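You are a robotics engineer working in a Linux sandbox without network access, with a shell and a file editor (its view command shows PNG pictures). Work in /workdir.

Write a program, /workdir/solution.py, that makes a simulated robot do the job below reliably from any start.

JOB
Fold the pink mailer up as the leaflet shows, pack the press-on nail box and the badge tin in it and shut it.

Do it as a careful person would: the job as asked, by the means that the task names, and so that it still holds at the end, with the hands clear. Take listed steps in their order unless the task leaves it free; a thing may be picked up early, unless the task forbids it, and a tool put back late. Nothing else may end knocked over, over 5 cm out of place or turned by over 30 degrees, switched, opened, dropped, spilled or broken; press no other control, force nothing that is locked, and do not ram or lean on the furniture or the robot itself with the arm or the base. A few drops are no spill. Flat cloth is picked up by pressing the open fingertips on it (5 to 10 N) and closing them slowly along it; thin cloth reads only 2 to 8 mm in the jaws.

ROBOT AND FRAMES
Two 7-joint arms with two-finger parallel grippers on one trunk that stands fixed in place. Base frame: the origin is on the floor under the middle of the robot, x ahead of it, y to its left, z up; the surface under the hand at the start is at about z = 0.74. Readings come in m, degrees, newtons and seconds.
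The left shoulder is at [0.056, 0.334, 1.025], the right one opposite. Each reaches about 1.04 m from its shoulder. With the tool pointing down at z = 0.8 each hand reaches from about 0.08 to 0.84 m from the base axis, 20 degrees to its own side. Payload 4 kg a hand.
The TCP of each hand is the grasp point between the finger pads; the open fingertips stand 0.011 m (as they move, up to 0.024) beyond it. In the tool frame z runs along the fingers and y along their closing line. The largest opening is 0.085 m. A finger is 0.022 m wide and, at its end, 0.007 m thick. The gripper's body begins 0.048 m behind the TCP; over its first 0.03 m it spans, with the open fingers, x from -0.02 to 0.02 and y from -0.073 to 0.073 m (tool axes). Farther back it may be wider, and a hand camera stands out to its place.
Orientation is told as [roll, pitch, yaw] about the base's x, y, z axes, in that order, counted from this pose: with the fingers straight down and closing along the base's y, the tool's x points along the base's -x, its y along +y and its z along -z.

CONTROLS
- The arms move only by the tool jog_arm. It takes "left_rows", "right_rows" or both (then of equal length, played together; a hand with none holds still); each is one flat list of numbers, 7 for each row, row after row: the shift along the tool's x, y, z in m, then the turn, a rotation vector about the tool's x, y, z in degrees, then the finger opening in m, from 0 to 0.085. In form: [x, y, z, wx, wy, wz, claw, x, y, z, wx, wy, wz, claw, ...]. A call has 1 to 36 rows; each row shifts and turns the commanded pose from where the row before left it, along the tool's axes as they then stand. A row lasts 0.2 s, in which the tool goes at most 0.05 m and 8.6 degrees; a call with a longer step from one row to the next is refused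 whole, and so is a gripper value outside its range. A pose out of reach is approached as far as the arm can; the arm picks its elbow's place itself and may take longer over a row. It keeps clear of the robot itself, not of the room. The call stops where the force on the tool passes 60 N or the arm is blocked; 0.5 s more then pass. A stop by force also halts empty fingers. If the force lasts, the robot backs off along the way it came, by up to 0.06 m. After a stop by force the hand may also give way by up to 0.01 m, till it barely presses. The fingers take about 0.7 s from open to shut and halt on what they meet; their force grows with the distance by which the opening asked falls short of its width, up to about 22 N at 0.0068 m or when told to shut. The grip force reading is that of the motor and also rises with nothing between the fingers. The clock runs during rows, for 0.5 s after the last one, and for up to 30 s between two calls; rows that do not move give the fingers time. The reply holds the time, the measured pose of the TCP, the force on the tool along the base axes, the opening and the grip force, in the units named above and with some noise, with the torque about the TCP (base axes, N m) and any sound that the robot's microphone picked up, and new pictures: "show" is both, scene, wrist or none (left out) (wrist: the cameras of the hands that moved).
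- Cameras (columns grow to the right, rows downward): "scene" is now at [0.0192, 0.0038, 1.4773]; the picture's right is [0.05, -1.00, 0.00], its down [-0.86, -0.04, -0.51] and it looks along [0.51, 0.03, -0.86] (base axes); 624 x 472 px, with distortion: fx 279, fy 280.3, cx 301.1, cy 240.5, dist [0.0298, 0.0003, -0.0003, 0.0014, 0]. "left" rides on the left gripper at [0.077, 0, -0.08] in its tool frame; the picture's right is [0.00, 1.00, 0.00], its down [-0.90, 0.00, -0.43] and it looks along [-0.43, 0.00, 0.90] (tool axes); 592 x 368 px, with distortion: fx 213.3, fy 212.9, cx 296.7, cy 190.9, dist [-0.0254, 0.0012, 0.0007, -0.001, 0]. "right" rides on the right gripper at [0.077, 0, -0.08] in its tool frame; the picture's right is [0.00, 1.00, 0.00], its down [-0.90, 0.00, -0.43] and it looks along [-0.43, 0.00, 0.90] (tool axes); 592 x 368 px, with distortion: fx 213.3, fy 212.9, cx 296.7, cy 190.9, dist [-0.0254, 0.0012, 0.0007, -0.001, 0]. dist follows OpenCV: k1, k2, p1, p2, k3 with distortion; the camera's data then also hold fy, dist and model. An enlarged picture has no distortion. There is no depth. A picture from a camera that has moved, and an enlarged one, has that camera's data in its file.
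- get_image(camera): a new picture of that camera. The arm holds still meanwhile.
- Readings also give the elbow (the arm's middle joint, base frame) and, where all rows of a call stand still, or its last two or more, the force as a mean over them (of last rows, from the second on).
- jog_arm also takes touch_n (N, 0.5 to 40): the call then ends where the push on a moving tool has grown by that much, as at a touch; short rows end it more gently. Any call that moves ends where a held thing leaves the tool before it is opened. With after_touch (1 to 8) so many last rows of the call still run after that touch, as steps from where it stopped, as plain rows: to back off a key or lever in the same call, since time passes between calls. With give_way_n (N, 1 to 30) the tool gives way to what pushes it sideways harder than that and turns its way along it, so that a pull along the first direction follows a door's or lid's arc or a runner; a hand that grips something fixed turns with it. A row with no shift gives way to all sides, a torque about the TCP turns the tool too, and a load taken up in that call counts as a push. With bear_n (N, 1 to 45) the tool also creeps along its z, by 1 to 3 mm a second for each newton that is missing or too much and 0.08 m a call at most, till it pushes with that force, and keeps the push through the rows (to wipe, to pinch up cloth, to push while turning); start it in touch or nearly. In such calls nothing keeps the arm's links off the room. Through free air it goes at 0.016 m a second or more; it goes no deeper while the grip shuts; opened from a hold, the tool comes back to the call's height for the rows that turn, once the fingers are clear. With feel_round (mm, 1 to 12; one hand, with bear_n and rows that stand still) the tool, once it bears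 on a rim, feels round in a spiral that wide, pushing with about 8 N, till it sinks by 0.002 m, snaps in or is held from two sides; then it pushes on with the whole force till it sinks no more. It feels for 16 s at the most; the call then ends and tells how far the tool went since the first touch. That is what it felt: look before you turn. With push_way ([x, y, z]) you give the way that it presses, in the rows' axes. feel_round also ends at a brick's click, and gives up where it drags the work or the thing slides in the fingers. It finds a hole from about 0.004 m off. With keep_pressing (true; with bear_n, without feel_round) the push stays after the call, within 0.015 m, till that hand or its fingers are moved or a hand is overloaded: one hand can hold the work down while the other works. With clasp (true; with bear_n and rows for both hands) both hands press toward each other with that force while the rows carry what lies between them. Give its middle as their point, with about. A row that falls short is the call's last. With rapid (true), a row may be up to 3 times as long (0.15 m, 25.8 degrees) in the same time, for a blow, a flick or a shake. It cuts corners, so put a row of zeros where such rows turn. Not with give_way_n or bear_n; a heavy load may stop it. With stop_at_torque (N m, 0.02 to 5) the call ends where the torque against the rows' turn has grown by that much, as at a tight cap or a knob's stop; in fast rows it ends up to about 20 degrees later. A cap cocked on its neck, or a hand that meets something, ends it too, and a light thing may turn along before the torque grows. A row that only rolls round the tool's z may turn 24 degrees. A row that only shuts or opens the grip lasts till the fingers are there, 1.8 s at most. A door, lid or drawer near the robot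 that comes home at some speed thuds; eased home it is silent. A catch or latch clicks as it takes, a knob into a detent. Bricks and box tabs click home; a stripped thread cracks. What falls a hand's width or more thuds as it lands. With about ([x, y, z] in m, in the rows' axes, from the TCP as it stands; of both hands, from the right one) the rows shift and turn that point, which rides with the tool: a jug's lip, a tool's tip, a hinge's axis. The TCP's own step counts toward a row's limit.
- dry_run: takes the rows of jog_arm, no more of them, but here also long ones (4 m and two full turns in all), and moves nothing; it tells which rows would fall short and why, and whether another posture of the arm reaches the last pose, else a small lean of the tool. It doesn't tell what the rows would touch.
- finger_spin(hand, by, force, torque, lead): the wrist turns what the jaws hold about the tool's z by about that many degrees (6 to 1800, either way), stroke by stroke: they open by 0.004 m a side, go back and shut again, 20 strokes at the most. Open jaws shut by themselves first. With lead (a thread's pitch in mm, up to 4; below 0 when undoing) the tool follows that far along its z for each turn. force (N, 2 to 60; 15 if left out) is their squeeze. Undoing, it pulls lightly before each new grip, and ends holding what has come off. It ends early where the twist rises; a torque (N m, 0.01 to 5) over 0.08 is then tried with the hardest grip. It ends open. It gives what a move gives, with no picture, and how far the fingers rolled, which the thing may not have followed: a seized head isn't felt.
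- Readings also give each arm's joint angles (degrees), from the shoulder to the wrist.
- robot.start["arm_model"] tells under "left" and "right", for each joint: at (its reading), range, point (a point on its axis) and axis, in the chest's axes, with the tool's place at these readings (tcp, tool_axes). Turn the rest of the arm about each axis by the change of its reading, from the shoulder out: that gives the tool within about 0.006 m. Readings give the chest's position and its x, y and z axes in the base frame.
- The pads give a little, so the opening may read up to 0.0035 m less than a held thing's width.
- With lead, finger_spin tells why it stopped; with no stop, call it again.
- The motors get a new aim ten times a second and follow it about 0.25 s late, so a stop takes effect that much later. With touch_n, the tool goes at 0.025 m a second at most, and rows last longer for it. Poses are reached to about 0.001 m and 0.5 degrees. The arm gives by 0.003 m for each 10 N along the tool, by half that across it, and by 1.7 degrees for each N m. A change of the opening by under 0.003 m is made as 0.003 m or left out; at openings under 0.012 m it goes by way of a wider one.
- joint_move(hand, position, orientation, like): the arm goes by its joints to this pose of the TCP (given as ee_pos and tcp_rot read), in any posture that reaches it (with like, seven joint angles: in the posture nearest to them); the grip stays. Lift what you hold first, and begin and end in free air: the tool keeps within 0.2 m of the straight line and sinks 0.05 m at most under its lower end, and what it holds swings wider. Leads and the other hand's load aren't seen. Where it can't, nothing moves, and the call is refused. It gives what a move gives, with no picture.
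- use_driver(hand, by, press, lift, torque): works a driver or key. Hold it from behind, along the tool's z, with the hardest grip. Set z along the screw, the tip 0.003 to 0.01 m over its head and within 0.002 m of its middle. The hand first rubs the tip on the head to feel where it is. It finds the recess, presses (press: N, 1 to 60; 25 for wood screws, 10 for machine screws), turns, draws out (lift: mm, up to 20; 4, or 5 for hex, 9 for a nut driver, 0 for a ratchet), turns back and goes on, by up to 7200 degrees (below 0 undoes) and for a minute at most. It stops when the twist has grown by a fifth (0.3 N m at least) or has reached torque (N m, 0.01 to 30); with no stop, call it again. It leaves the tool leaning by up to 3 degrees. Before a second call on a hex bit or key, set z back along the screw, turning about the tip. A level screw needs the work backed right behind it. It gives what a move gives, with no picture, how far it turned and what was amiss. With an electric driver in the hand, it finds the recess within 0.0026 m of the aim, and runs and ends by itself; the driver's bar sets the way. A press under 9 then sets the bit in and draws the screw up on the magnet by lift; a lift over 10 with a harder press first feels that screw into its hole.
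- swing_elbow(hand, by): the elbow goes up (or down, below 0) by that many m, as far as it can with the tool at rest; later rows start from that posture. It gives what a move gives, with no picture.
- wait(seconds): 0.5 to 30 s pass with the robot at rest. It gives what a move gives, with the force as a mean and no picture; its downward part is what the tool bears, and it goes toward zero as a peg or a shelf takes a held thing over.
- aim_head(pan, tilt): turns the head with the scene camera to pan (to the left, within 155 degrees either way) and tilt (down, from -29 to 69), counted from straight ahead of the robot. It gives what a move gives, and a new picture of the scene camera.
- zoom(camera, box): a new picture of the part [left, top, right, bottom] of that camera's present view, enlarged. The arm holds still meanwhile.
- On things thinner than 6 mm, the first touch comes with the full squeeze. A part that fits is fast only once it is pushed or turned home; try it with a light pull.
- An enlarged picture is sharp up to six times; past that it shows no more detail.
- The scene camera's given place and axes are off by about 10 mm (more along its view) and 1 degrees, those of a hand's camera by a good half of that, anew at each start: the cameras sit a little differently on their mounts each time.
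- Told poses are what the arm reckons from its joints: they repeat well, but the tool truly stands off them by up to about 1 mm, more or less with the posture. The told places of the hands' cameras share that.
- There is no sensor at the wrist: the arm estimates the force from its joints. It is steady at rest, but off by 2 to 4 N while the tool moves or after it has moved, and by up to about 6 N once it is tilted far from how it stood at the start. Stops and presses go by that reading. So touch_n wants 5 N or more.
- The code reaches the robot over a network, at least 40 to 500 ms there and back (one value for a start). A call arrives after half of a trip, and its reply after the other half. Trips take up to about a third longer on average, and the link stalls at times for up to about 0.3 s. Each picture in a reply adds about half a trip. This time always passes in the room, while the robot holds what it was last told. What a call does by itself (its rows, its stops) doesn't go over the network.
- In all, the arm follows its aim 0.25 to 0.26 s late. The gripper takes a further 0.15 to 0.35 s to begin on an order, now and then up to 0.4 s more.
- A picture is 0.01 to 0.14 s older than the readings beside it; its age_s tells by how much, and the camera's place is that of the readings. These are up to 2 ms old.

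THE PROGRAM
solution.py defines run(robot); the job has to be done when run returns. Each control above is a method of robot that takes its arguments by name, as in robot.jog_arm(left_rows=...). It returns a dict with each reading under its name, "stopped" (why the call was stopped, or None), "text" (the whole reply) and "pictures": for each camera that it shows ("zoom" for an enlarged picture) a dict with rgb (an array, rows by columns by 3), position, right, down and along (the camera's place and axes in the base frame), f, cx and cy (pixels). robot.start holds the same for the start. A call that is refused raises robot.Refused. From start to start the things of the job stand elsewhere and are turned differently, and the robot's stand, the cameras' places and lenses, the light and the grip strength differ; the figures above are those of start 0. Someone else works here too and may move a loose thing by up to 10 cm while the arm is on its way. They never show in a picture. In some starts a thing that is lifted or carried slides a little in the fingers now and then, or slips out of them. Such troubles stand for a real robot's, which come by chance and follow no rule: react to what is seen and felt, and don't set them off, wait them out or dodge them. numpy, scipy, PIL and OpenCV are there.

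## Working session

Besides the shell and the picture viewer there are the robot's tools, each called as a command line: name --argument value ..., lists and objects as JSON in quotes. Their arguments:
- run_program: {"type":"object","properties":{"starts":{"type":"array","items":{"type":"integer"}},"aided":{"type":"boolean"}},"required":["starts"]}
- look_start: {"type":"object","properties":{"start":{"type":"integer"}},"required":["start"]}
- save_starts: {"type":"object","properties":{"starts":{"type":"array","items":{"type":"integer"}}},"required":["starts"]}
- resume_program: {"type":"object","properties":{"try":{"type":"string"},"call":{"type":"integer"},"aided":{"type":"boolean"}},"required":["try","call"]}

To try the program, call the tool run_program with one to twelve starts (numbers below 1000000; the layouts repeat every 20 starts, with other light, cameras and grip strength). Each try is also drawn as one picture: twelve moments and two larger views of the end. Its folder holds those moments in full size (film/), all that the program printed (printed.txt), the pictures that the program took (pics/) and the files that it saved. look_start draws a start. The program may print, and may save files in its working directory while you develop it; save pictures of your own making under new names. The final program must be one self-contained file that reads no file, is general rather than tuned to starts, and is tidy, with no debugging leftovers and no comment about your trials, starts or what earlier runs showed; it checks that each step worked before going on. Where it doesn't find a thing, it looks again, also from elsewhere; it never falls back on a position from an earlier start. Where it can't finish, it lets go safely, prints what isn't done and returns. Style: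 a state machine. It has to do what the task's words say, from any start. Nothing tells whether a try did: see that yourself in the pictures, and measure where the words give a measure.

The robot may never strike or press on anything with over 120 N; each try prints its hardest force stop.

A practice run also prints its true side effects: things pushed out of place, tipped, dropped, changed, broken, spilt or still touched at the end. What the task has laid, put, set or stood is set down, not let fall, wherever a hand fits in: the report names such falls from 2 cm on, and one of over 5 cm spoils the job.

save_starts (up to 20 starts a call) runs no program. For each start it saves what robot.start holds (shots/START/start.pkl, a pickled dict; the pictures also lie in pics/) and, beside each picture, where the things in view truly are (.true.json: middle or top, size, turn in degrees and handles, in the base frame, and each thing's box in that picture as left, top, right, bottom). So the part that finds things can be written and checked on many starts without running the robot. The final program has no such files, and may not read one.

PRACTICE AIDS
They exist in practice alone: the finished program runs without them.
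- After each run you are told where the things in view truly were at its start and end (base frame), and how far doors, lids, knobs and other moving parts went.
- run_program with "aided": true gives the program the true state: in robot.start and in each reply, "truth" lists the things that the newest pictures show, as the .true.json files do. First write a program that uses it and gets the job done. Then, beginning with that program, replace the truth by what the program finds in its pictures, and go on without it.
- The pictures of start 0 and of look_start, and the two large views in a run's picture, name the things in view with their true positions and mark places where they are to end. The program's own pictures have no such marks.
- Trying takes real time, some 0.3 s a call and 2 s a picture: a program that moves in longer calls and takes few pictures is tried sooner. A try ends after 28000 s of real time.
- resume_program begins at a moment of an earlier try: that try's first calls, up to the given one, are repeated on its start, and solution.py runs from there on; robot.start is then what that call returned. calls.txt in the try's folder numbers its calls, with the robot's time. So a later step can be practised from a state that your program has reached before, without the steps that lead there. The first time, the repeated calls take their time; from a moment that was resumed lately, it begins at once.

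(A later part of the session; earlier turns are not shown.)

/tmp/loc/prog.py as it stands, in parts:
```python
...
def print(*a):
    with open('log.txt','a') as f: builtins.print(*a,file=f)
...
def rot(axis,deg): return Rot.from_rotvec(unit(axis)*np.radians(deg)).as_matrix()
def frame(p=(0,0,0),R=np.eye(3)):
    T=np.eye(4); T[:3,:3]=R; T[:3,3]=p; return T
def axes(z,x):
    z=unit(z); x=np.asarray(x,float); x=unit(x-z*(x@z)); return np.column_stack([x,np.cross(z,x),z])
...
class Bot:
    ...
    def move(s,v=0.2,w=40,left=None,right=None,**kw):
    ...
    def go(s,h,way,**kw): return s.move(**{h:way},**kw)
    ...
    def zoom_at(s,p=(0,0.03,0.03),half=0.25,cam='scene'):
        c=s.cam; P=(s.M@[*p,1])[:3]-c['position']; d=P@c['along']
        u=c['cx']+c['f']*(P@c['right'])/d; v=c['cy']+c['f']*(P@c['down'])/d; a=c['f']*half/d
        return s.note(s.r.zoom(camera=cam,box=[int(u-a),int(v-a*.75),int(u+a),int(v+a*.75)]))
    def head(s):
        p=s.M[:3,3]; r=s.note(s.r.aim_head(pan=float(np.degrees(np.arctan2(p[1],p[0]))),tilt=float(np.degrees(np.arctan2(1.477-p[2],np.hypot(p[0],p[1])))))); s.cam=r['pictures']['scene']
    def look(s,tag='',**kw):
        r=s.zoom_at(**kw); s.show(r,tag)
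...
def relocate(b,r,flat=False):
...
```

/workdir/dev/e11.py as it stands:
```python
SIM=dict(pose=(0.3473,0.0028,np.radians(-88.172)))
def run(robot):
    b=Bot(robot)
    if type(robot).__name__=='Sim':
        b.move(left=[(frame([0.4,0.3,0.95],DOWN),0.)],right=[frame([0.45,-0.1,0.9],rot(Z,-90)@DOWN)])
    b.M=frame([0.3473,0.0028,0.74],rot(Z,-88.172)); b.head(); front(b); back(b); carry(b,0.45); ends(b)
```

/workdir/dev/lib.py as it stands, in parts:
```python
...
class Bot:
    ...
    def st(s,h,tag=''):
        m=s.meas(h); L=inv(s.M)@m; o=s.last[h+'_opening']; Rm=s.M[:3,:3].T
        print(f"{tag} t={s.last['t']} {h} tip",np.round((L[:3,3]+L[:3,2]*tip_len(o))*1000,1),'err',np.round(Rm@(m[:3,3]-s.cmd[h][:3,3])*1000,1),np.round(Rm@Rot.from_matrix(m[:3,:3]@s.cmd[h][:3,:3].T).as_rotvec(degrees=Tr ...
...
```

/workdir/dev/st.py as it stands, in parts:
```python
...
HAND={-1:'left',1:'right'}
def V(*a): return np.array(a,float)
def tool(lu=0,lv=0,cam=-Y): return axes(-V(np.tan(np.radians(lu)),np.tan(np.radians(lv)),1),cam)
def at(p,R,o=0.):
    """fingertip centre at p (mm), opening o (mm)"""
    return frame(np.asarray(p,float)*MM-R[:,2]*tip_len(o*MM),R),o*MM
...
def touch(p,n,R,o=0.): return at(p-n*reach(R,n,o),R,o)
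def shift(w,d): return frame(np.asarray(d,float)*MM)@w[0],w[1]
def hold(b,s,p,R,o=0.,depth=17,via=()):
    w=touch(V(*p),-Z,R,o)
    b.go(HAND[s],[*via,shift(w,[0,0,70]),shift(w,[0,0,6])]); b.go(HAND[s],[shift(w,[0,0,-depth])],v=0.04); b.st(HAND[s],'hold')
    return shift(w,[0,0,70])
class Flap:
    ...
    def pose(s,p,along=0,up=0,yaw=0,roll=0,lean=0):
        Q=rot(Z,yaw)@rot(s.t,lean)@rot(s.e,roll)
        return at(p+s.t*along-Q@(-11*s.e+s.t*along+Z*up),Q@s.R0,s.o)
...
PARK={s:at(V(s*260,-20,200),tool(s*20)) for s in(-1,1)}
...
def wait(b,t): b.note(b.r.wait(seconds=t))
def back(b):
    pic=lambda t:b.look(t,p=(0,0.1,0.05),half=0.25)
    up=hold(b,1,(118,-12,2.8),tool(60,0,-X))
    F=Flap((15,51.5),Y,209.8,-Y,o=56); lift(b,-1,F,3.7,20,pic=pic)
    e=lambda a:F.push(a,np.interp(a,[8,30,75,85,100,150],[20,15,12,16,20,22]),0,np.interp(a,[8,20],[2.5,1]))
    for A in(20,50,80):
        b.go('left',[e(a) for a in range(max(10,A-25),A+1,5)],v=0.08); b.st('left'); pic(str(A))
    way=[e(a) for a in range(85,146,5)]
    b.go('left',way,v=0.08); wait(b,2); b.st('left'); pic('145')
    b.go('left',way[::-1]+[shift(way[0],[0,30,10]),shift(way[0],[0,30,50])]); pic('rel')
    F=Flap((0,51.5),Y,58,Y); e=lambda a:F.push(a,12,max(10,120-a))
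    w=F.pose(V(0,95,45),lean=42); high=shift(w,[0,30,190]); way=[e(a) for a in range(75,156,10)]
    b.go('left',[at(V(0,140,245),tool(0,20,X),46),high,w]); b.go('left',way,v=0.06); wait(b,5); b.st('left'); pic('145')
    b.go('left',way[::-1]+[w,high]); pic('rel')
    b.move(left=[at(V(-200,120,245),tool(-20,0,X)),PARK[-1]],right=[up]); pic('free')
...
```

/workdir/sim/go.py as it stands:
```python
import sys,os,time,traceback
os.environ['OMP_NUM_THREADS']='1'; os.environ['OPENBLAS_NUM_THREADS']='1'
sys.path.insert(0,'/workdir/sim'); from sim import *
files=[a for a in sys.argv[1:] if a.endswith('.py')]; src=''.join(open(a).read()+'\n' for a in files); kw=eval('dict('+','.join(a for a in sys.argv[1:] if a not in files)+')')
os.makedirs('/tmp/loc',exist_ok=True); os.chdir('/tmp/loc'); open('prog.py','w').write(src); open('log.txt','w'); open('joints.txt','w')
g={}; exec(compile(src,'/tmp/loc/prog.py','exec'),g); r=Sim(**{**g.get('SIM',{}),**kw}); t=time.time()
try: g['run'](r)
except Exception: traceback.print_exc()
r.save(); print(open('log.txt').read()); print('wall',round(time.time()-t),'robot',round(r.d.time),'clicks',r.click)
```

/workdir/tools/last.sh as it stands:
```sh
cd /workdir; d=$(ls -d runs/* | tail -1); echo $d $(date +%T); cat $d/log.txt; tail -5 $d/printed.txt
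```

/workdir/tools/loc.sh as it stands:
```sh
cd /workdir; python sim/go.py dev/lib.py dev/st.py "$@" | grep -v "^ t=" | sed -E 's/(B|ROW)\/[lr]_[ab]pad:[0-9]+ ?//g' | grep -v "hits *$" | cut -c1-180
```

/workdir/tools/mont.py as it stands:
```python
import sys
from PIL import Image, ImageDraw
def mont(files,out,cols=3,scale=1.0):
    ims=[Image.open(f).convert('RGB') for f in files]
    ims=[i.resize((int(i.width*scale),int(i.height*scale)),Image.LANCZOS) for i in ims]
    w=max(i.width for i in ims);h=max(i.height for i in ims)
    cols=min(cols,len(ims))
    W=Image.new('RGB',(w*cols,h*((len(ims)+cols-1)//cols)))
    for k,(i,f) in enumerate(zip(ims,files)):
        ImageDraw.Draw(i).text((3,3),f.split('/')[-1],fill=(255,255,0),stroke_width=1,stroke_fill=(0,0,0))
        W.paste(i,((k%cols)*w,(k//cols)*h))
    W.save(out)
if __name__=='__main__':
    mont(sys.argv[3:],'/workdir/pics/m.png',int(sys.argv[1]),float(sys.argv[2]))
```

View /workdir/start0/pics/000_scene.png

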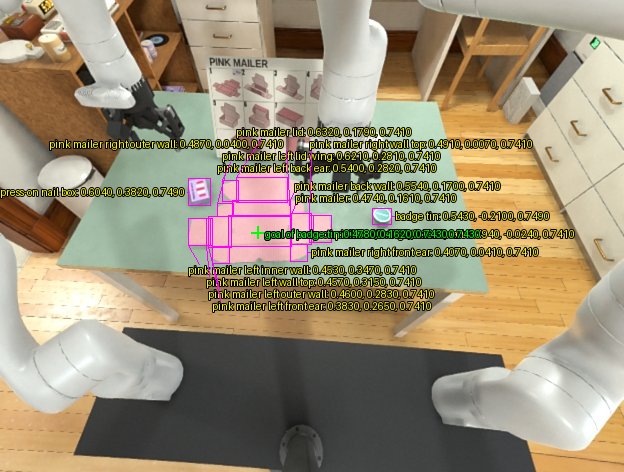

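```bash
cd /workdir; sh tools/loc.sh dev/e11.py > /tmp/o.txt; grep -n "IK\|ARMS" /tmp/o.txt; sed -n 1,70p /tmp/o.txt | cut -c1-170; cat /tmp/loc/joints.txt | sed -n 28,50p
```

```text
35:   !! None ['IK left fails row 15 [ 26.  56. -17.  34.   0. 115.  20.]']
38:   !! None ['IK left fails row 15 [ 19.  68. -29.  37.   1. 112. -41.]']
41:   !! None ['IK left fails row 0 [ 17.  59. -29.  43.   1. 112. -35.]']
hold t=6.3 right tip [-0.  28.3  9.3] err [-0.1  0.5 16. ] [-0.7 -0.1  0. ] F [-0.1  0.7 35.3] o 0.0003
pre t=11.1 left tip [   0.6 -121.3   -1.7] err [-0.  -5.6  0.1] [-0.4 -0.  -0.6] F [ -0.1 -12.3   0.2] o 0.0443
edge off -0.7
A t=12.7 left tip [   0.8 -121.2    1.6] err [ 0.2 -4.2 -0.6] [-0.3  0.1 -0.5] F [ 0.3 -9.2 -1.4] o 0.0443
LOOK A 12.7 FW=5 |0 0 1 y-88.2 t0
     hits FW/l_bpad:8
B t=14.2 left tip [  -0.1 -120.     1.1] err [-0.1 -4.6 -0.7] [-0.3 -0.1  0. ] F [ -0.2 -10.   -1.5] o 0.0443
LOOK B 14.2 FW=6 |0 0 1 y-88.2 t0
     hits FW/l_bpad:8 FW/l_apad:8
LOOK 35 16.5 FW=33 |0 0 1 y-88.2 t0
     hits FW/l_apad:3 FW/l_bpad:3
LOOK 145 24.4 FW=146 LFE=-7 RFE=-7 |0 0 1 y-88.2 t0
     hits FW/l_apad:6 FW/l_bpad:6 RFE/ROW:17 B/LFE:58 B/RFE:58 LFE/LOW:17
LOOK rel 27.3 FW=88 |0 0 1 y-88.2 t0
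     hits B/LFE:58 B/RFE:58 FW/l_apad:6 FW/l_bpad:6 LFE/LOW:14 RFE/ROW:14
hold t=33.0 right tip [118.1 -12.   12. ] err [ 0.3 -0.  16.3] [0.  0.9 0. ] F [ 0.7 -0.  35.8] o 0.0002
pre t=37.8 left tip [ 14.1 273.5  -0.2] err [-0.3  5.   1.6] [ 0.3  0.  -0.5] F [-0.6 11.   3.4] o 0.055
edge off -0.7
A t=40.2 left tip [ 12.2 272.3  10.3] err [-0.6  2.6  0. ] [ 0.1  0.  -0.4] F [-1.4  5.7  0. ] o 0.0548
LOOK A 40.2 BW=3 FW=88 L=3 |-0 -0 2 y-87.9 t0
     hits l_apad/table:6 l_bpad/table:6 TF/l_apad:9
B t=42.5 left tip [ 15.3 270.5   1.8] err [0.3 2.5 0. ] [-0.   0.   0.3] F [0.6 5.6 0.1] o 0.0547
LOOK B 42.5 BW=3 FW=88 L=4 |-0 -1 1 y-87.7 t0
     hits TF/l_apad:5 TF/l_bpad:6
LOOK 20 44.0 BW=12 FW=88 L=10 TF=3 |-0 -1 2 y-87.6 t0
     hits TF/l_apad:0 TF/l_bpad:5 
LOOK 50 46.9 BW=41 FW=88 L=11 TF=3 |-0 -1 2 y-87.6 t0
     hits TF/l_bpad:1 
LOOK 80 49.8 BW=71 FW=88 L=11 TF=3 |-0 -1 1 y-87.6 t0
     hits TF/l_bpad:2 
LOOK 145 57.5 BW=135 FW=87 L=13 TF=3 |-0 -1 1 y-87.6 t0
     hits TF/l_bpad:2 LBE/LOW:4 RBE/ROW:4 B/LBE:6 B/RBE:6
LOOK rel 61.0 BW=76 FW=87 L=2 TF=2 |-0 -1 2 y-87.6 t0
     hits B/LBE:6 B/RBE:6 TF/l_bpad:2 LBE/LOW:4 RBE/ROW:4 
   !! None ['IK left fails row 15 [ 26.  56. -17.  34.   0. 115.  20.]']
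LOOK 145 75.6 BW=145 FW=87 LBE=-7 RBE=-7 |-0 -1 1 y-87.5 t0
     hits BW/l_apad:9 B/LBE:60 B/RBE:60 LBE/LOW:16 RBE/ROW:16 BW/l_bpad:5
   !! None ['IK left fails row 15 [ 19.  68. -29.  37.   1. 112. -41.]']
LOOK rel 79.7 BW=87 FW=87 |-0 -1 2 y-87.5 t0
     hits B/LBE:60 B/RBE:60 BW/l_apad:9 BW/l_bpad:5 LBE/LOW:13 RBE/ROW:13 
   !! None ['IK left fails row 0 [ 17.  59. -29.  43.   1. 112. -35.]']
LOOK free 85.4 BW=87 FW=87 |-0 -1 1 y-87.5 t0
mailer at [  0.4497  -0.0004 -89.9693] 5
hold t=97.1 right tip [24.1  6.   5.3] err [ 0.   0.2 16.3] [-0.4 -0.1  0. ] F [-0.4  0.4 35.9] o 0.0002
LOOK 80 102.1 BW=77 FW=86 LFE=83 |0 -0 1 y-90.0 t0
     hits FW/r_apad:12 FW/r_bpad:12 LFE/l_bpad:2 LFE/l_bback:2
LOOK pinch 108.0 BW=77 FW=81 LFE=155 |0 -0 1 y-90.0 t0
     hits LFE/l_bback:3 LFE/l_bpad:2
LOOK rel 110.5 BW=77 FW=81 LFE=91 |0 -0 1 y-90.0 t0
     hits LFE/l_bpad:2 LFE/l_bback:1
LOOK 80 116.1 BW=86 FW=81 LBE=79 LFE=91 |0 -0 1 y-90.0 t0
     hits LBE/l_aback:2 LBE/l_apad:3 LBE/l_bpad:2
LOOK pinch 122.0 BW=77 FW=81 LBE=155 LFE=91 |0 -0 1 y-90.0 t0
     hits LBE/l_bpad:3 LLW/l_bcoupler:3 LBE/l_bback:3
LOOK rel 124.5 BW=77 FW=81 LBE=91 LFE=91 |0 -0 1 y-90.0 t0
     hits LBE/l_bpad:2
hold t=130.2 left tip [-24.1   6.    5.3] err [-0.   0.2 16.3] [-0.4  0.1 -0. ] F [-0.2  0.4 35.8] o 0.0002
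LOOK 80 134.8 BW=77 FW=86 LBE=91 LFE=91 RFE=84 |0 -0 1 y-90.0 t0
     hits RFE/r_apad:2 RFE/r_aback:2
LOOK pinch 140.7 BW=77 FW=81 LBE=91 LFE=91 RFE=155 |0 -0 1 y-90.0 t0
     hits RFE/r_aback:3 RFE/r_apad:2
LOOK rel 146.2 BW=77 FW=87 LBE=91 LFE=91 RFE=91 |0 -0 1 y-90.0 t0
     hits RFE/r_apad:2 RFE/r_aback:1 FW/r_apad:2
LOOK 80 151.8 BW=86 FW=87 LBE=91 LFE=91 RBE=79 RFE=91 |0 -0 1 y-90.0 t0
     hits RBE/r_bback:2 RBE/r_bpad:2 RBE/r_apad:2
LOOK pinch 157.7 BW=77 FW=87 LBE=91 LFE=91 RBE=155 RFE=91 |0 -0 1 y-90.0 t0
     hits RBE/r_apad:3 RLW/r_acoupler:2 RBE/r_aback:3
LOOK rel 165.2 BW=86 FW=87 LBE=91 LFE=91 RBE=91 RFE=91 |0 -0 1 y-90.0 t0
     hits RBE/r_apad:2 RLW/r_bback:1
pre t=169.4 right tip [225.3   0.6  -0.2] err [ 5.3 -0.   1.6] [ 0.  -0.3 -0.4] F [11.7 -0.1  3.5] o 0.0444
42.5 18.7 66.3 -32.3 55.5 32.4 65.8 130.6 -51.2 82.8 -48.3 129.4 -14.4 9.5 132.6
42.5 18.7 66.3 -32.3 55.5 32.4 65.8 130.6 -51.2 82.8 -48.3 129.4 -14.4 9.5 132.6
44.0 18.5 61.5 -33.5 56.2 31.1 69.9 130.4 -51.2 82.8 -48.3 129.4 -14.4 9.5 132.6
44.0 18.5 61.5 -33.5 56.2 31.1 69.9 130.4 -51.2 82.8 -48.3 129.4 -14.4 9.5 132.6
46.9 18.3 49.5 -36.2 64.8 27.9 73.8 126.1 -51.2 82.8 -48.3 129.4 -14.4 9.5 132.6
46.9 18.3 49.5 -36.2 64.8 27.9 73.8 126.1 -51.2 82.8 -48.3 129.4 -14.4 9.5 132.6
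49.8 19.1 37.9 -39.3 79.1 24.2 71.5 118.1 -51.2 82.8 -48.3 129.4 -14.4 9.5 132.6
49.8 19.1 37.9 -39.3 79.1 24.2 71.5 118.1 -51.2 82.8 -48.3 129.4 -14.4 9.5 132.6
55.5 32.7 31.0 -39.0 109.8 25.8 48.1 92.9 -51.2 82.8 -48.3 129.4 -14.4 9.5 132.6
57.5 32.7 31.0 -39.0 109.8 25.8 48.1 92.9 -51.2 82.8 -48.3 129.4 -14.4 9.5 132.6
57.5 32.7 31.0 -39.0 109.8 25.8 48.1 92.9 -51.2 82.8 -48.3 129.4 -14.4 9.5 132.6
61.0 19.0 36.7 -40.1 71.1 23.0 80.0 120.9 -51.2 82.8 -48.3 129.4 -14.4 9.5 132.6
61.0 19.0 36.7 -40.1 71.1 23.0 80.0 120.9 -51.2 82.8 -48.3 129.4 -14.4 9.5 132.6
67.3 19.4 75.3 -27.8 40.5 2.7 102.0 -38.0 -51.2 82.8 -48.3 129.4 -14.4 9.5 132.6
70.6 27.0 46.4 -23.1 96.5 12.7 47.4 -55.5 -51.2 82.8 -48.3 129.4 -14.4 9.5 132.6
75.6 27.0 46.4 -23.1 96.5 12.7 47.4 -55.5 -51.2 82.8 -48.3 129.4 -14.4 9.5 132.6
75.6 27.0 46.4 -23.1 96.5 12.7 47.4 -55.5 -51.2 82.8 -48.3 129.4 -14.4 9.5 132.6
79.7 16.5 61.0 -33.2 43.3 0.7 111.9 -44.5 -51.2 82.8 -48.3 129.4 -14.4 9.5 132.6
79.7 16.5 61.0 -33.2 43.3 0.7 111.9 -44.5 -51.2 82.8 -48.3 129.4 -14.4 9.5 132.6
85.4 -79.2 33.7 -98.1 124.7 18.1 54.4 150.0 -53.2 69.5 -56.6 133.4 -20.3 15.0 126.2
85.4 -79.2 33.7 -98.1 124.7 18.1 54.4 150.0 -53.2 69.5 -56.6 133.4 -20.3 15.0 126.2
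88.3 -79.2 33.7 -98.1 124.7 18.1 54.4 150.0 68.0 32.3 13.8 123.9 -2.3 19.8 37.4
90.2 -79.2 33.7 -98.1 124.7 18.1 54.4 150.0 53.7 36.7 11.0 112.0 -2.0 26.2 46.7
```

```bash
cd /workdir; python - <<'E'
s=open('dev/st.py').read()
s=s.replace("high=shift(w,[0,30,190])","high=F.pose(V(0,122,205),lean=8)").replace("at(V(0,140,245),tool(0,20,X),46),high,w","at(V(0,135,240),tool(0,5,X),46),high,w")
open('dev/st.py','w').write(s)
E
sh tools/loc.sh dev/e11.py > /tmp/o.txt; grep -n "IK\|ARMS" /tmp/o.txt; sed -n 30,42p /tmp/o.txt; tail -5 /tmp/o.txt; cat dev/lib.py dev/st.py dev/e11.py > solution.py
```

```text
     hits TF/l_bpad:2 
LOOK 145 57.5 BW=135 FW=87 L=13 TF=3 |-0 -1 1 y-87.6 t0
     hits TF/l_bpad:2 LBE/LOW:4 RBE/ROW:4 B/LBE:6 B/RBE:6
LOOK rel 61.0 BW=76 FW=87 L=2 TF=2 |-0 -1 2 y-87.6 t0
     hits B/LBE:6 B/RBE:6 TF/l_bpad:2 LBE/LOW:4 RBE/ROW:4 
LOOK 145 75.6 BW=145 FW=87 LBE=-7 RBE=-7 |-0 -1 1 y-87.5 t0
     hits BW/l_apad:9 B/LBE:60 B/RBE:60 LBE/LOW:16 RBE/ROW:16 BW/l_bpad:5
LOOK rel 79.7 BW=87 FW=87 |-0 -1 2 y-87.5 t0
     hits B/LBE:60 B/RBE:60 BW/l_apad:9 BW/l_bpad:5 LBE/LOW:13 RBE/ROW:13 
LOOK free 85.0 BW=87 FW=87 |-0 -1 1 y-87.5 t0
mailer at [  0.4497  -0.0004 -89.9693] 5
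hold t=96.7 right tip [24.1  6.   5.3] err [ 0.   0.2 16.3] [-0.4 -0.1  0. ] F [-0.   0.4 35.9] o 0.0002
LOOK 80 101.7 BW=77 FW=86 LFE=83 |0 -0 1 y-90.0 t0
LOOK done 249.2 BW=89 FW=89 LBE=90 LFE=90 LIW=90 LOW=90 LWT=90 RBE=90 RFE=90 RIW=90 ROW=90 RWT=90 |-0 -0 1 y-90.0 t0
     hits RWT/r_apad:7 RWT/r_bpad:13
LOOK done 252.4 BW=89 FW=89 LBE=90 LFE=90 LIW=90 LOW=90 LWT=90 RBE=90 RFE=90 RIW=90 ROW=90 RWT=90 |-0 -0 1 y-90.0 t0

wall 22 robot 252 clicks {'R', 'L'}
```

resume_program --try "015_start8" --call 7 --aided true

```text
start 8: the program ran to its end; ended at 360 s after 155 calls; force stops 0; side effects: none; picture: runs/026_start8/film.png
truly, at the start (base frame, m): pink mailer middle [0.43, 0.044, 0.741], turned -79.0 degrees; press-on nail box middle [0.503, 0.353, 0.749], turned 23.0 degrees; pink mailer inside top [0.434, 0.045, 0.743], turned -79.0 degrees; badge tin middle [0.524, -0.273, 0.749], turned -112.0 degrees; pink mailer left back ear middle [0.488, 0.169, 0.741], turned to 0.0 degrees (shut 90.0, open 0.0); pink mailer left inner wall middle [0.396, 0.227, 0.741], turned to -0.0 degrees (shut 90.0, open 0.0); pink mailer left wall top middle [0.402, 0.196, 0.741], turned to -0.0 degrees (shut 90.0, open 0.0); pink mailer left lid wing middle [0.569, 0.175, 0.741], turned to 0.0 degrees (shut 90.0, open 0.0); pink mailer left outer wall middle [0.408, 0.164, 0.741], turned to -0.0 degrees (shut 90.0, open 0.0); pink mailer back wall middle [0.51, 0.059, 0.741], turned to -0.0 degrees (shut 90.0, open 0.0); pink mailer left front ear middle [0.332, 0.14, 0.741], turned to -0.0 degrees (shut 90.0, open 0.0); pink mailer right inner wall middle [0.465, -0.139, 0.741], turned to -0.0 degrees (shut 90.0, open 0.0); pink mailer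 right wall top middle [0.459, -0.108, 0.741], turned to -0.0 degrees (shut 90.0, open 0.0); pink mailer lid middle [0.587, 0.073, 0.741], turned to -0.0 degrees (shut 90.0, open 0.0); pink mailer right outer wall middle [0.453, -0.077, 0.741], turned to -0.0 degrees (shut 90.0, open 0.0); pink mailer right front ear middle [0.373, -0.081, 0.741], turned to -0.0 degrees (shut 90.0, open 0.0)
truly, at the end (base frame, m): pink mailer middle [0.449, 0.002, 0.741], turned -90.0 degrees; press-on nail box middle [0.503, 0.353, 0.749], turned 23.0 degrees; pink mailer inside top [0.453, 0.002, 0.743], turned -90.0 degrees; badge tin middle [0.524, -0.273, 0.749], turned -112.0 degrees; pink mailer left lid wing middle [0.501, 0.105, 0.85], turned to -1.0 degrees (shut 90.0, open 0.0); pink mailer right lid wing middle [0.501, -0.101, 0.85], turned to 1.1 degrees (shut 90.0, open 0.0); pink mailer left wall top middle [0.448, 0.092, 0.799], turned to 94.3 degrees (shut 90.0, open 0.0); pink mailer right wall top middle [0.449, -0.089, 0.799], turned to 94.1 degrees (shut 90.0, open 0.0); pink mailer left outer wall middle [0.448, 0.095, 0.771], turned to 89.5 degrees (shut 90.0, open 0.0); pink mailer right outer wall middle [0.449, -0.092, 0.771], turned to 89.5 degrees (shut 90.0, open 0.0); pink mailer left front ear middle [0.419, 0.092, 0.769], turned to 89.4 degrees (shut 90.0, open 0.0); pink mailer right front ear middle [0.42, -0.089, 0.769], turned to 89.4 degrees (shut 90.0, open 0.0); pink mailer left inner wall middle [0.448, 0.088, 0.771], turned to 85.0 degrees (shut 90.0, open 0.0); pink mailer right inner wall middle [0.449, -0.085, 0.771], turned to 85.2 degrees (shut 90.0, open 0.0); pink mailer left back ear middle [0.477, 0.092, 0.769], turned to 89.4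 degrees (shut 90.0, open 0.0); pink mailer right back ear middle [0.479, -0.088, 0.769], turned to 89.4 degrees (shut 90.0, open 0.0)
truly, parts that move: pink mailer left back ear turns from 90 (shut) to 0 (open) degrees: 0 at the start, -21.5 to 155.4 on the way, 89.4 at the end; pink mailer left inner wall turns from 90 (shut) to 0 (open) degrees: -0 at the start, -0 to 108.4 on the way, 85 at the end; pink mailer left wall top turns from 90 (shut) to 0 (open) degrees: -0 at the start, -0 to 98.2 on the way, 94.3 at the end; pink mailer left lid wing turns from 90 (shut) to 0 (open) degrees: 0 at the start, -1.1 to 0 on the way, -1 at the end; pink mailer left outer wall turns from 90 (shut) to 0 (open) degrees: -0 at the start, -0 to 90.4 on the way, 89.5 at the end; pink mailer back wall turns from 90 (shut) to 0 (open) degrees: -0 at the start, -0 to 145.7 on the way, 89.3 at the end; pink mailer left front ear turns from 90 (shut) to 0 (open) degrees: -0 at the start, -31.7 to 154.5 on the way, 89.4 at the end; pink mailer right inner wall turns from 90 (shut) to 0 (open) degrees: -0 at the start, -0 to 108.8 on the way, 85.2 at the end
```

```bash
. /workdir/tools/last.sh | grep -v "^hold\|^A t\|^B t" | sed -E 's/\|-?[01] -?[01] 1 y-90.0 t0//' | grep -E "LOOK (145|rel|fl|do|sh|fr|dr)|!!|edge" | cut -c1-170; tail -4 /workdir/runs/026_start8/calls.txt; ls /workdir/runs/026_start8/pics | tail -3
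```

```text
edge off -2.4
LOOK 145 46.5 FW=148 LFE=-32 RFE=-32 |-1 4 1 y-88.0 t0
LOOK rel 51.2 FW=87 LFE=-14 RFE=-14 |-1 4 1 y-88.0 t0
edge off -0.1
LOOK 145 94.7 BW=136 FW=87 L=12 LFE=-14 RBE=-2 RFE=-14 TF=3 |-2 -0 2 y-87.0 t0
LOOK rel 99.1 BW=76 FW=87 LFE=-14 RFE=-14 |-2 -0 2 y-87.0 t0
LOOK 145 116.0 BW=146 FW=87 LBE=-22 RBE=-22 RFE=-14 |-2 -1 1 y-87.0 t0
LOOK rel 121.7 BW=85 FW=87 LBE=-8 RBE=-8 RFE=-14 |-2 -1 2 y-87.0 t0
LOOK free 128.7 BW=85 FW=87 RBE=-8 RFE=-14 |-1 -0 1 y-87.0 t0
LOOK rel 164.4 BW=83 FW=81 LFE=90 RBE=-8 RFE=-14 
LOOK rel 183.2 BW=76 FW=81 LBE=90 LFE=90 RBE=-8 RFE=-14 
LOOK rel 211.3 BW=76 FW=87 LBE=90 LFE=90 RFE=91 
LOOK rel 235.9 BW=86 FW=87 LBE=90 LFE=90 RBE=90 RFE=91 
edge off 0.6
LOOK rel 260.7 BW=86 FW=87 LBE=90 LFE=90 RBE=90 RFE=91 ROW=49 
edge off 0.1
LOOK rel 294.5 BW=86 FW=87 LBE=90 LFE=90 LOW=49 RBE=90 RFE=91 ROW=49 
LOOK flat 303.5 BW=86 FW=87 LBE=90 LFE=90 LIW=12 LOW=90 LWT=76 RBE=90 RFE=91 ROW=49 
   !! stopped in row 7 (left hand): the held thing left the tool; the commanded pose is now the measured one []
LOOK down 309.5 BW=86 FW=87 LBE=90 LFE=90 LIW=54 LOW=90 LWT=98 RBE=90 RFE=91 ROW=49 
LOOK shut 312.9 BW=86 FW=87 LBE=90 LFE=90 LIW=108 LOW=90 LWT=72 RBE=90 RFE=91 ROW=49 
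   !! None ['heard: click']
LOOK drag 316.4 BW=88 FW=88 LBE=90 LFE=90 LIW=100 LOW=90 LWT=81 RBE=90 RFE=91 ROW=49 
LOOK free 320.2 BW=88 FW=88 LBE=89 LFE=89 LIW=98 LOW=90 LWT=81 RBE=90 RFE=91 ROW=49 
LOOK done 324.1 BW=88 FW=88 LBE=89 LFE=89 LIW=85 LOW=90 LWT=94 RBE=90 RFE=91 ROW=49 |-4 1 1 y-90.0 t0
LOOK flat 338.0 BW=88 FW=88 LBE=89 LFE=89 LIW=85 LOW=90 LWT=94 RBE=90 RFE=91 RIW=10 ROW=90 RWT=80 |-3 -0 1 y-90.0 t0
LOOK down 340.9 BW=88 FW=88 LBE=89 LFE=89 LIW=85 LOW=90 LWT=94 RBE=90 RFE=90 RIW=57 ROW=90 RWT=99 |-3 -0 1 y-90.0 t0
LOOK shut 343.9 BW=88 FW=88 LBE=89 LFE=89 LIW=85 LOW=90 LWT=94 RBE=90 RFE=90 RIW=109 ROW=90 RWT=71 
   !! None ['heard: click']
LOOK drag 347.0 BW=89 FW=89 LBE=89 LFE=89 LIW=85 LOW=90 LWT=94 RBE=90 RFE=90 RIW=100 ROW=90 RWT=81 
LOOK free 350.8 BW=89 FW=89 LBE=89 LFE=89 LIW=85 LOW=90 LWT=94 RFE=89 RIW=98 ROW=90 RWT=81 
LOOK done 355.1 BW=89 FW=89 LBE=89 LFE=89 LIW=85 LOW=90 LWT=94 RFE=89 RIW=85 ROW=90 RWT=94 
LOOK done 359.7 LBE=89 LFE=89 LIW=85 LOW=90 LWT=94 RBE=89 RFE=89 RIW=85 ROW=90 RWT=94 |-2 -0 1 y-90.0 t0
159 355.4 s zoom
160 357.9 s jog_arm
161 359.7 s jog_arm
162 360.1 s zoom
196_zoom.png
199_zoom.json
199_zoom.png
```

View /workdir/runs/026_start8/film.png

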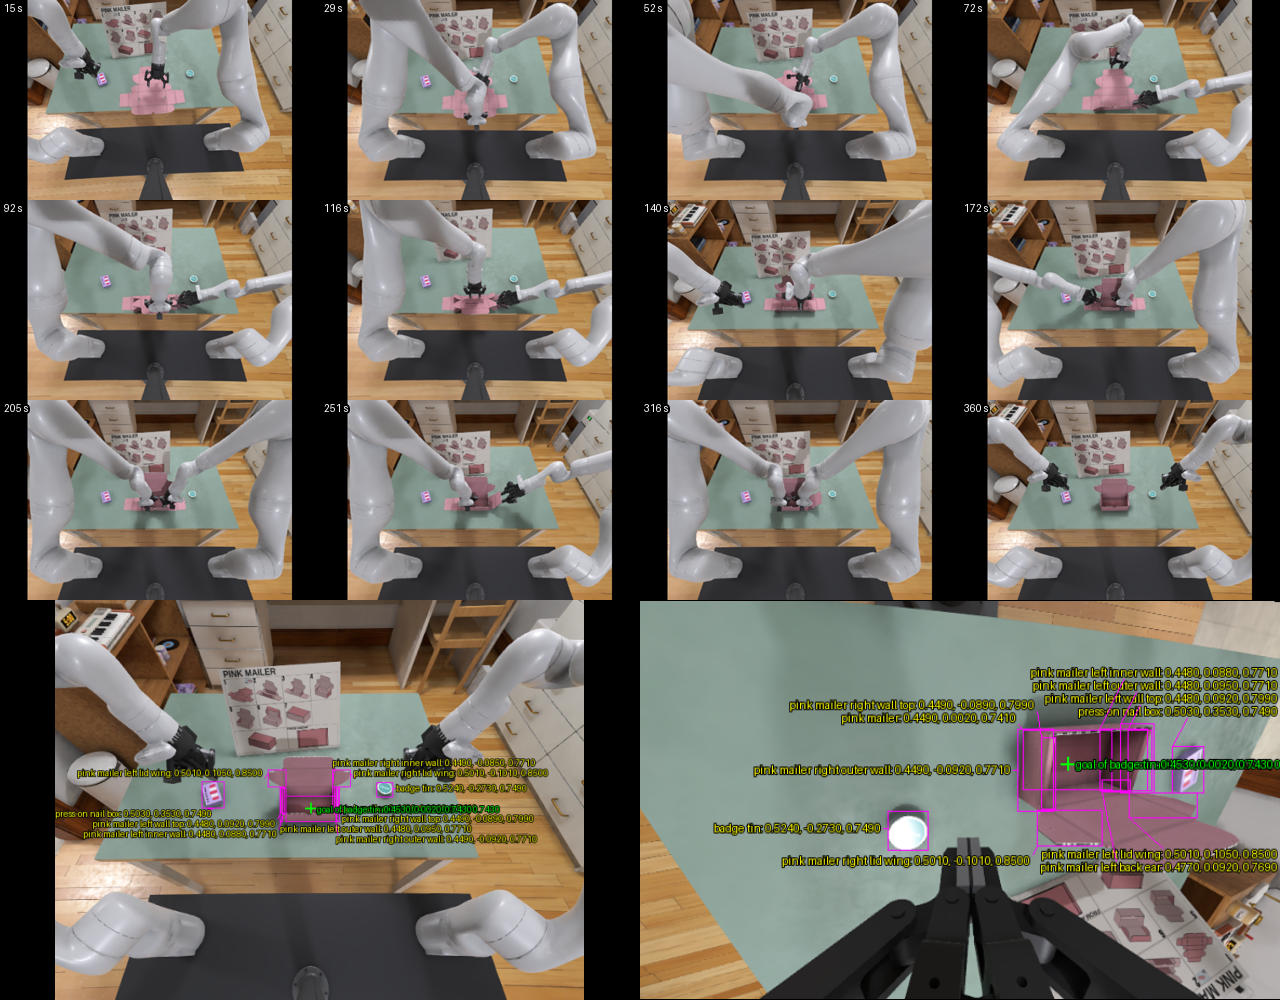

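```bash
cd /workdir; ls shots/8 shots/8/pics; python - <<'E'
import json,glob
for f in glob.glob('shots/8/pics/*scene.true.json'):
    d=json.load(open(f))
    for t in (d if isinstance(d,list) else d.get('things',d)):
        if 'wall' in t['name'] or 'ear' in t['name']: continue
        print(t)
E
ls runs/002_start0/pics runs/003_start15/pics
```

```text
shots/8:
pics
start.pkl

shots/8/pics:
000_left.json
000_left.png
000_left.true.json
000_right.json
000_right.png
000_right.true.json
000_scene.json
000_scene.png
000_scene.true.json
{'name': 'pink mailer', 'centre': [0.43, 0.044, 0.741], 'size': [0.186, 0.103, 0.003], 'yaw': -79.0, 'tilt': 0, 'foot_top_z': [0.74, 0.743], 'box': [232, 200, 302, 246]}
{'name': 'press-on nail box', 'centre': [0.503, 0.353, 0.749], 'size': [0.09, 0.055, 0.018], 'yaw': 23.0, 'tilt': 0, 'foot_top_z': [0.74, 0.758], 'box': [145, 193, 175, 227]}
{'name': 'pink mailer inside', 'top': [0.434, 0.045, 0.743], 'size': [0.142, 0.076], 'yaw': -79.0}
{'name': 'badge tin', 'centre': [0.524, -0.273, 0.749], 'size': [0.054, 0.054, 0.018], 'yaw': -112.0, 'tilt': 0, 'foot_top_z': [0.74, 0.758], 'box': [358, 175, 376, 192]}
{'name': 'pink mailer left lid wing', 'centre': [0.569, 0.175, 0.741], 'handles': [[0.575, 0.196, 0.741]], 'moves': 'turns', 'axis': [0.98, 0.18, 0.0], 'pivot': [0.571, 0.153, 0.741], 'now': 0.0, 'shut_open': [90.0, 0.0], 'box': [212, 175, 232, 199]}
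{'name': 'pink mailer lid', 'centre': [0.587, 0.073, 0.741], 'moves': 'turns', 'axis': [0.18, -0.98, 0.0], 'pivot': [0.538, 0.064, 0.741], 'now': -0.0, 'shut_open': [90.0, 0.0], 'box': [225, 161, 284, 199]}
runs/002_start0/pics:
000_left.json
000_left.png
000_right.json
000_right.png
000_scene.json
000_scene.png
004_scene.json
004_scene.png
005_zoom.json
005_zoom.png
006_zoom.json
006_zoom.png
007_zoom.json
007_zoom.png
008_zoom.json
008_zoom.png
009_zoom.json
009_zoom.png
010_zoom.json
010_zoom.png
013_left.json
013_left.png
014_zoom.json
014_zoom.png
015_zoom.json
015_zoom.png
016_zoom.json
016_zoom.png
017_zoom.json
017_zoom.png
018_zoom.json
018_zoom.png

runs/003_start15/pics:
000_left.json
000_left.png
000_right.json
000_right.png
000_scene.json
000_scene.png
002_scene.json
002_scene.png
003_zoom.json
003_zoom.png
005_left.json
005_left.png
006_zoom.json
006_zoom.png
007_zoom.json
007_zoom.png
008_zoom.json
008_zoom.png
009_zoom.json
009_zoom.png
010_zoom.json
010_zoom.png
034_zoom.json
034_zoom.png
036_zoom.json
036_zoom.png
041_zoom.json
041_zoom.png
043_zoom.json
043_zoom.png
```

```bash
cd /workdir; python tools/mont.py 3 0.6 runs/002_start0/pics/01[4-8]_zoom.png runs/002_start0/pics/005_zoom.png
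```

```text
(no output)
```

View /workdir/pics/m.png

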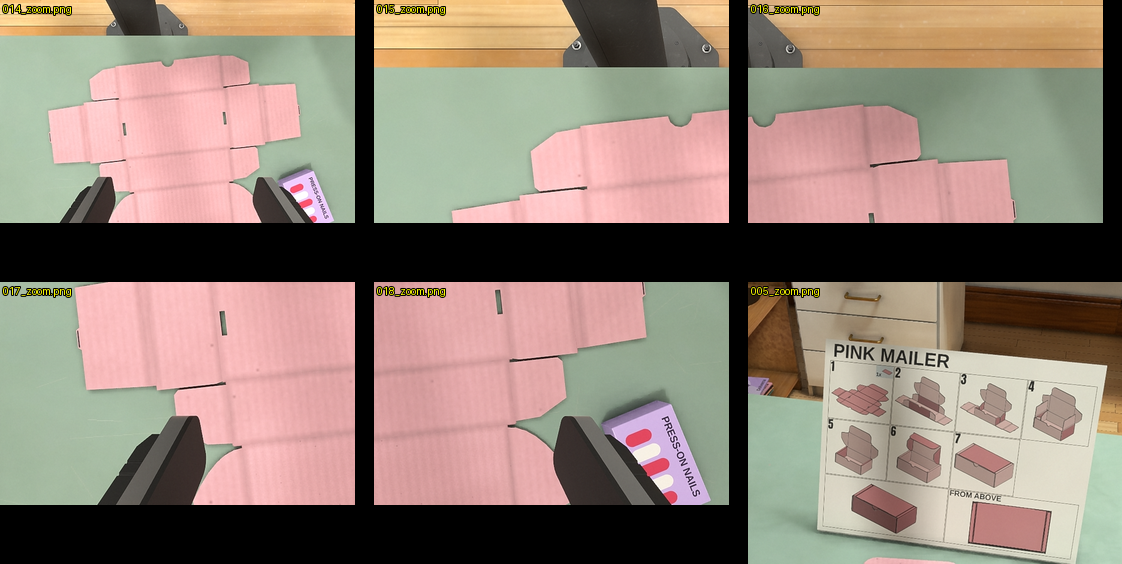

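```bash
cd /workdir; cat >> dev/st.py <<'E'
def tophold(b,s):
    return hold(b,s,(s*90,-8,60.8),tool(s*60,0,-s*X),o=40,depth=15)
def lidframe(lam): return frame(V(0,51.5,59.4),rot(X,90+lam))
def wingpose(s,a,r=42):
    L=lidframe(np.interp(a,[-10,12,60,90,160],[0,7,4,0,-7])); G=L[:3,:3]@rot(Y,-s*a); n=G@Z
    p=(L@V(s*82,46,0,1))[:3]+G@V(s*r,0,-1.4)
    return touch(p,n,tool(s*18,np.interp(a,[20,130],[8,-20])))
def wing(b,s):
    pic=lambda t:b.look(t,p=(s*0.03,0.03,0.08),half=0.2); H=HAND[s]
    way=[wingpose(s,a) for a in(-25,-5,15,40,60,80,100,120,140,155)]
    b.go(H,[shift(way[0],[s*70,-60,70]),shift(way[0],[s*60,0,10]),way[0]]); b.go(H,way[:4],v=0.06); b.st(H); pic('40')
    b.go(H,way[4:7],v=0.06); b.st(H); pic('100')
    b.go(H,way[7:],v=0.06); wait(b,3); b.st(H); pic('pinch')
    out=wingpose(s,65); b.go(H,way[:4:-1]+[out,shift(out,[s*50,0,50])],v=0.1); pic('rel')
def tuckframe(lam,phi): return lidframe(lam)@frame(V(0,99.9,0),rot(X,phi))
def tuck(b,s):
    pic=lambda t:b.look(t,p=(0,0.03,0.1),half=0.2); H=HAND[s]
    def w(phi,r,o):
        T=tuckframe(0,phi); return at((T@V(s*25,r,0,1))[:3],T[:3,:3]@axes(V(-s*0.5,-1,0),-s*X),o)
    b.go(H,[shift(w(0,80,50),[s*150,-50,0]),w(0,80,50),w(0,16,50),w(0,16,4),0.004,0.004]); b.st(H); pic('grip')
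    b.go(H,[w(a,16,4) for a in range(10,101,10)],v=0.06); wait(b,3); b.st(H); pic('pinch')
    b.go(H,[w(a,16,4) for a in range(90,59,-10)]+[w(55,16,30),0.03,w(55,75,30)]); pic('rel')
def shutpose(s,lam,phi,r=28,o=None):
    T=tuckframe(lam,phi); B=(T@V(s*25,r,-1.4,1))[:3]; L=lidframe(lam); n=L[:3,2]
    if o is None: o=((L[:3,3]-B)@n-1.4)/n[1]
    return at(B+Y*o/2,tool(0,0,-s*X),o)
def shut(b,s):
    pic=lambda t:b.look(t,p=(0,0.0,0.07),half=0.17); H=HAND[s]; w=lambda *q,**k:shutpose(s,*q,**k)
    b.go(H,[shift(w(0,55,o=45),[0,0,40]),shift(w(0,55,o=45),[0,3,6])])
    b.go(H,[w(10,68,o=45),w(18,85,o=40),w(25,100)],v=0.05); b.st(H); pic('25')
    b.go(H,[w(35,110),w(45,113),w(55,113)],v=0.05); b.st(H); pic('55')
    b.go(H,[w(62,113),w(68,111)],v=0.03); b.st(H); pic('68')
    A=lambda z,o:at(V(s*25,-15-o/2,z),tool(0,0,-s*X),o)
    b.go(H,[w(74,100,r=18),A(66,50)],v=0.03); b.st(H); pic('85')
    b.go(H,[A(56,50)],v=0.02); wait(b,2); b.st(H); pic('home')
    b.go(H,[A(110,50)]); pic('rel'); wait(b,5); pic('rel')
def lid(b):
    up=tophold(b,1); wing(b,-1); b.move(left=[PARK[-1]],right=[up,PARK[1]])
    up=tophold(b,-1); wing(b,1); tuck(b,1); shut(b,1); b.move(right=[PARK[1]],left=[up,PARK[-1]]); b.look('done',half=0.15)
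E
cat > dev/e14.py <<'E'
SIM=dict(pose=(0.449,0.002,np.radians(-90)),click='LR',folds=dict(FW=89,BW=89,**{a+b:90 for a in'LR' for b in('FE','BE','OW','WT','IW')}))
def run(robot):
    b=Bot(robot); b.M=frame([0.449,0.002,0.74],rot(Z,-90))
    if type(robot).__name__=='Sim': b.move(left=[PARK[-1]],right=[PARK[1]])
    b.head(); relocate(b,b.zoom_at()); lid(b)
E
sh tools/loc.sh dev/e14.py | sed -E 's/ (FW|LBE|LFE|LIW|LOW|LWT|RBE|RFE|RIW|ROW|RWT)=(89|90|91)//g'; grep "^ t=" /tmp/loc/log.txt
```

```text
mailer at [  0.449   0.002 -90.   ] 5
hold t=6.1 right tip [92.2 -8.  61.8] err [ 2.4 -0.   6.4] [ 0.   0.3 -0. ] F [ 5.3 -0.  14.1] o 0.0388
LOOK 40 10.1 BW=90 L=2 LLW=2 |-8 -15 1 y-81.1 t0
     hits RFE/ROW:2 RBE/ROW:3 LLW/l_bpad:3
LOOK 100 11.8 BW=91 L=16 |-5 -21 2 y-78.7 t0
     hits RFE/ROW:4 RBE/ROW:5 LLW/l_bpad:12 TF/l_bcoupler:6 LLW/l_bknuckle:11 BW/LWT:1 BW/RWT:1 L/l_bpad:9 L/l_bknuckle:6
LOOK pinch 16.5 BW=91 L=24 TF=3 |-13 -18 12 y-82.0 t7
     hits RFE/ROW:5 BW/LWT:1 BW/RWT:1 L/l_bknuckle:6 L/l_bpad:13 LLW/l_bknuckle:8 RBE/ROW:6 LLW/l_aknuckle:1 L/l_apad:3 LLW/l_apad:1 TF/l_palm:2 TF/l_cam:7 L/l_aknuckle:2
LOOK rel 19.0 BW=89 L=9 |-12 -48 1 y-73.7 t0
     hits RFE/ROW:1 L/l_aknuckle:2 TF/l_cam:7 RBE/ROW:1 TF/l_palm:1
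hold t=27.3 left tip [-89.8  -8.   55.2] err [-0.  0.  0.] [-0. -0.  0.] F [0. 0. 0.] o 0.0383
LOOK 40 31.3 BW=89 L=26 RLW=2 |7 -55 1 y-66.4 t0
     hits LLW/l_aback:17 LLW/l_apad:4 LLW/LWT:11 RLW/RWT:2 RLW/r_aback:2 LOW/l_aback:0 RLW/r_apad:1 BW/l_aback:2
LOOK 100 33.0 BW=89 L=26 |-32 -78 1 y-65.8 t0
     hits RLW/r_aback:1 RLW/r_apad:1
LOOK pinch 37.7 BW=89 L=26 |-53 -77 1 y-56.8 t0
     hits RLW/r_aback:1 RLW/r_apad:1
LOOK rel 40.2 BW=89 L=26 RLW=2 |-51 -81 1 y-59.3 t0
     hits RLW/r_aback:1
LOOK grip 44.9 BW=89 L=26 RLW=2 |-51 -81 1 y-59.3 t0
   !! None ['IK right fails row 11 [  7.  48. -51. 144. -29. -76. 111.]']
LOOK pinch 52.4 BW=89 L=21 |-43 -84 1 y-54.0 t0
     hits RLW/r_bcoupler:6 L/l_aback:1 RLW/r_bback:1
   !! None ['IK right fails row 1 [  63.   75.   13.  144.  -36. -115.   58.]']
LOOK rel 55.3 BW=89 L=21 |-43 -84 1 y-54.0 t0
     hits RLW/r_bback:0
   !! None ['IK right fails row 5 [   4.   80. -122.   96.  -89. -117.  174.]']
   !! None ['IK right fails row 0 [   6.   82. -117.   86.  -97. -117.  174.]']
LOOK 25 59.9 BW=89 L=36 |-46 -84 6 y-53.7 t5
     hits TF/r_bcoupler:0 RLW/r_bpad:6
LOOK 55 61.6 BW=90 L=67 LLW=-5 |-62 -87 1 y-53.7 t0
     hits RLW/r_bpad:7 L/l_aback:1 RLW/RWT:37 LLW/LWT:15 RFE/RIW:0 RBE/RIW:1
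LOOK 68 63.3 BW=90 L=84 LLW=-19 RLW=-12 RWT=92 |-63 -89 3 y-54.1 t1
     hits RFE/RIW:1 LLW/LWT:27 RLW/RWT:66 RLW/r_bpad:8 RBE/RIW:1
LOOK 85 65.2 BW=90 L=89 LLW=-23 RLW=-19 RWT=92 |-66 -96 6 y-55.6 t5
     hits LFE/LIW:1 RFE/ROW:0 RFE/RIW:2 LLW/LWT:25 RLW/RWT:67 RLW/r_bpad:9 LBE/LIW:1 RBE/ROW:0 RBE/RIW:2 RIW/RLW:1 RLW/r_apad:13 FW/TF:2
LOOK home 68.3 BW=90 L=89 LLW=-23 RLW=-14 RWT=92 |-66 -99 8 y-53.7 t5
     hits FW/TF:6 LFE/LIW:1 RFE/ROW:1 RFE/RIW:4 LLW/LWT:19 RLW/RWT:79 RIW/RLW:3 RLW/r_apad:8 RLW/r_bpad:22 LBE/LIW:2 RBE/ROW:1 RBE/RIW:5 B/RIW:1
LOOK rel 69.2 BW=90 L=58 LLW=-8 RLW=-5 |-66 -96 12 y-56.1 t12
     hits B/RIW:1 FW/TF:4 LFE/LOW:0 LFE/LIW:2 RFE/ROW:1 RFE/RIW:5 LLW/LWT:18 RLW/RWT:72 RIW/RLW:2 RLW/r_apad:7 RLW/r_bpad:18 LBE/LOW:0 LBE/LIW:3 RBE/ROW:1 RBE/RIW:6
LOOK rel 74.2 BW=90 L=58 LLW=-8 RLW=-5 |-66 -96 12 y-56.1 t12
     hits RLW/r_bpad:0
   !! None ['IK right fails row 1 [   2.   89. -121.  108.  -98. -117.  172.]']
LOOK done 77.9 BW=89 L=50 LLW=-8 RLW=-4 |-56 -82 1 y-67.0 t0
     hits RLW/r_bpad:1

wall 7 robot 78 clicks {'L', 'R'}
 t=10.1 left tip [-123.2   31.1  103.8] err [-0.2  0.2  0.1] [0. 0. 0.] F [-0.6  0.5  0.3] o 0.0002
 t=11.8 left tip [-90.2  10.1 109.8] err [-6.6  0.7  3.6] [ 0.3 -0.1 -0.2] F [-14.4   1.4   8. ] o 0.0002
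 t=16.5 left tip [-51.2  27.4 110.9] err [-2.2 -0.2  2.5] [-0.2 -0.6 -0.5] F [-4.9 -0.5  5.5] o 0.0002
 t=31.3 right tip [123.1  31.  103.8] err [0.1 0.1 0.1] [ 0. -0. -0.] F [0.3 0.2 0.2] o 0.0002
 t=33.0 right tip [ 83.8   9.4 106.2] err [0.1 0.1 0. ] [ 0. -0. -0.] F [ 0.1  0.1 -0. ] o 0.0002
 t=37.7 right tip [ 49.3  27.8 108.4] err [ 0.  0. -0.] [ 0. -0. -0.] F [ 0.1  0.  -0. ] o 0.0002
 t=44.9 right tip [ 25.   51.5 175.4] err [ 0. -0.  0.] [ 0.  0. -0.] F [0. 0. 0.] o 0.0013
 t=52.4 right tip [ 25.1  35.6 156.9] err [ 0.1 -0.1  0.4] [-0. -0.  0.] F [ 0.2 -0.1  0.8] o 0.0012
 t=59.9 right tip [ 26.1   1.6 137. ] err [ 1.1 -0.   2.1] [-0.2 -0.   0.1] F [ 2.4 -0.   4.6] o 0.0305
 t=61.6 right tip [ 25.9 -13.9  92.5] err [ 0.8 -0.4  3.1] [-0.4 -0.2  0.1] F [ 1.8 -0.9  6.8] o 0.0472
 t=63.3 right tip [26.7 -7.  73.2] err [ 1.6 -1.2  4.3] [-0.7 -0.3  0.2] F [ 3.5 -2.6  9.4] o 0.075
 t=65.2 right tip [ 24.5 -38.   70.1] err [-0.6  2.   4. ] [-0.1 -0.  -0. ] F [-1.2  4.3  8.7] o 0.0509
 t=68.3 right tip [ 24.7 -37.4  66. ] err [-0.4  2.9  9.8] [-0.8 -0.4  0.1] F [-0.9  6.5 21.6] o 0.0509
```

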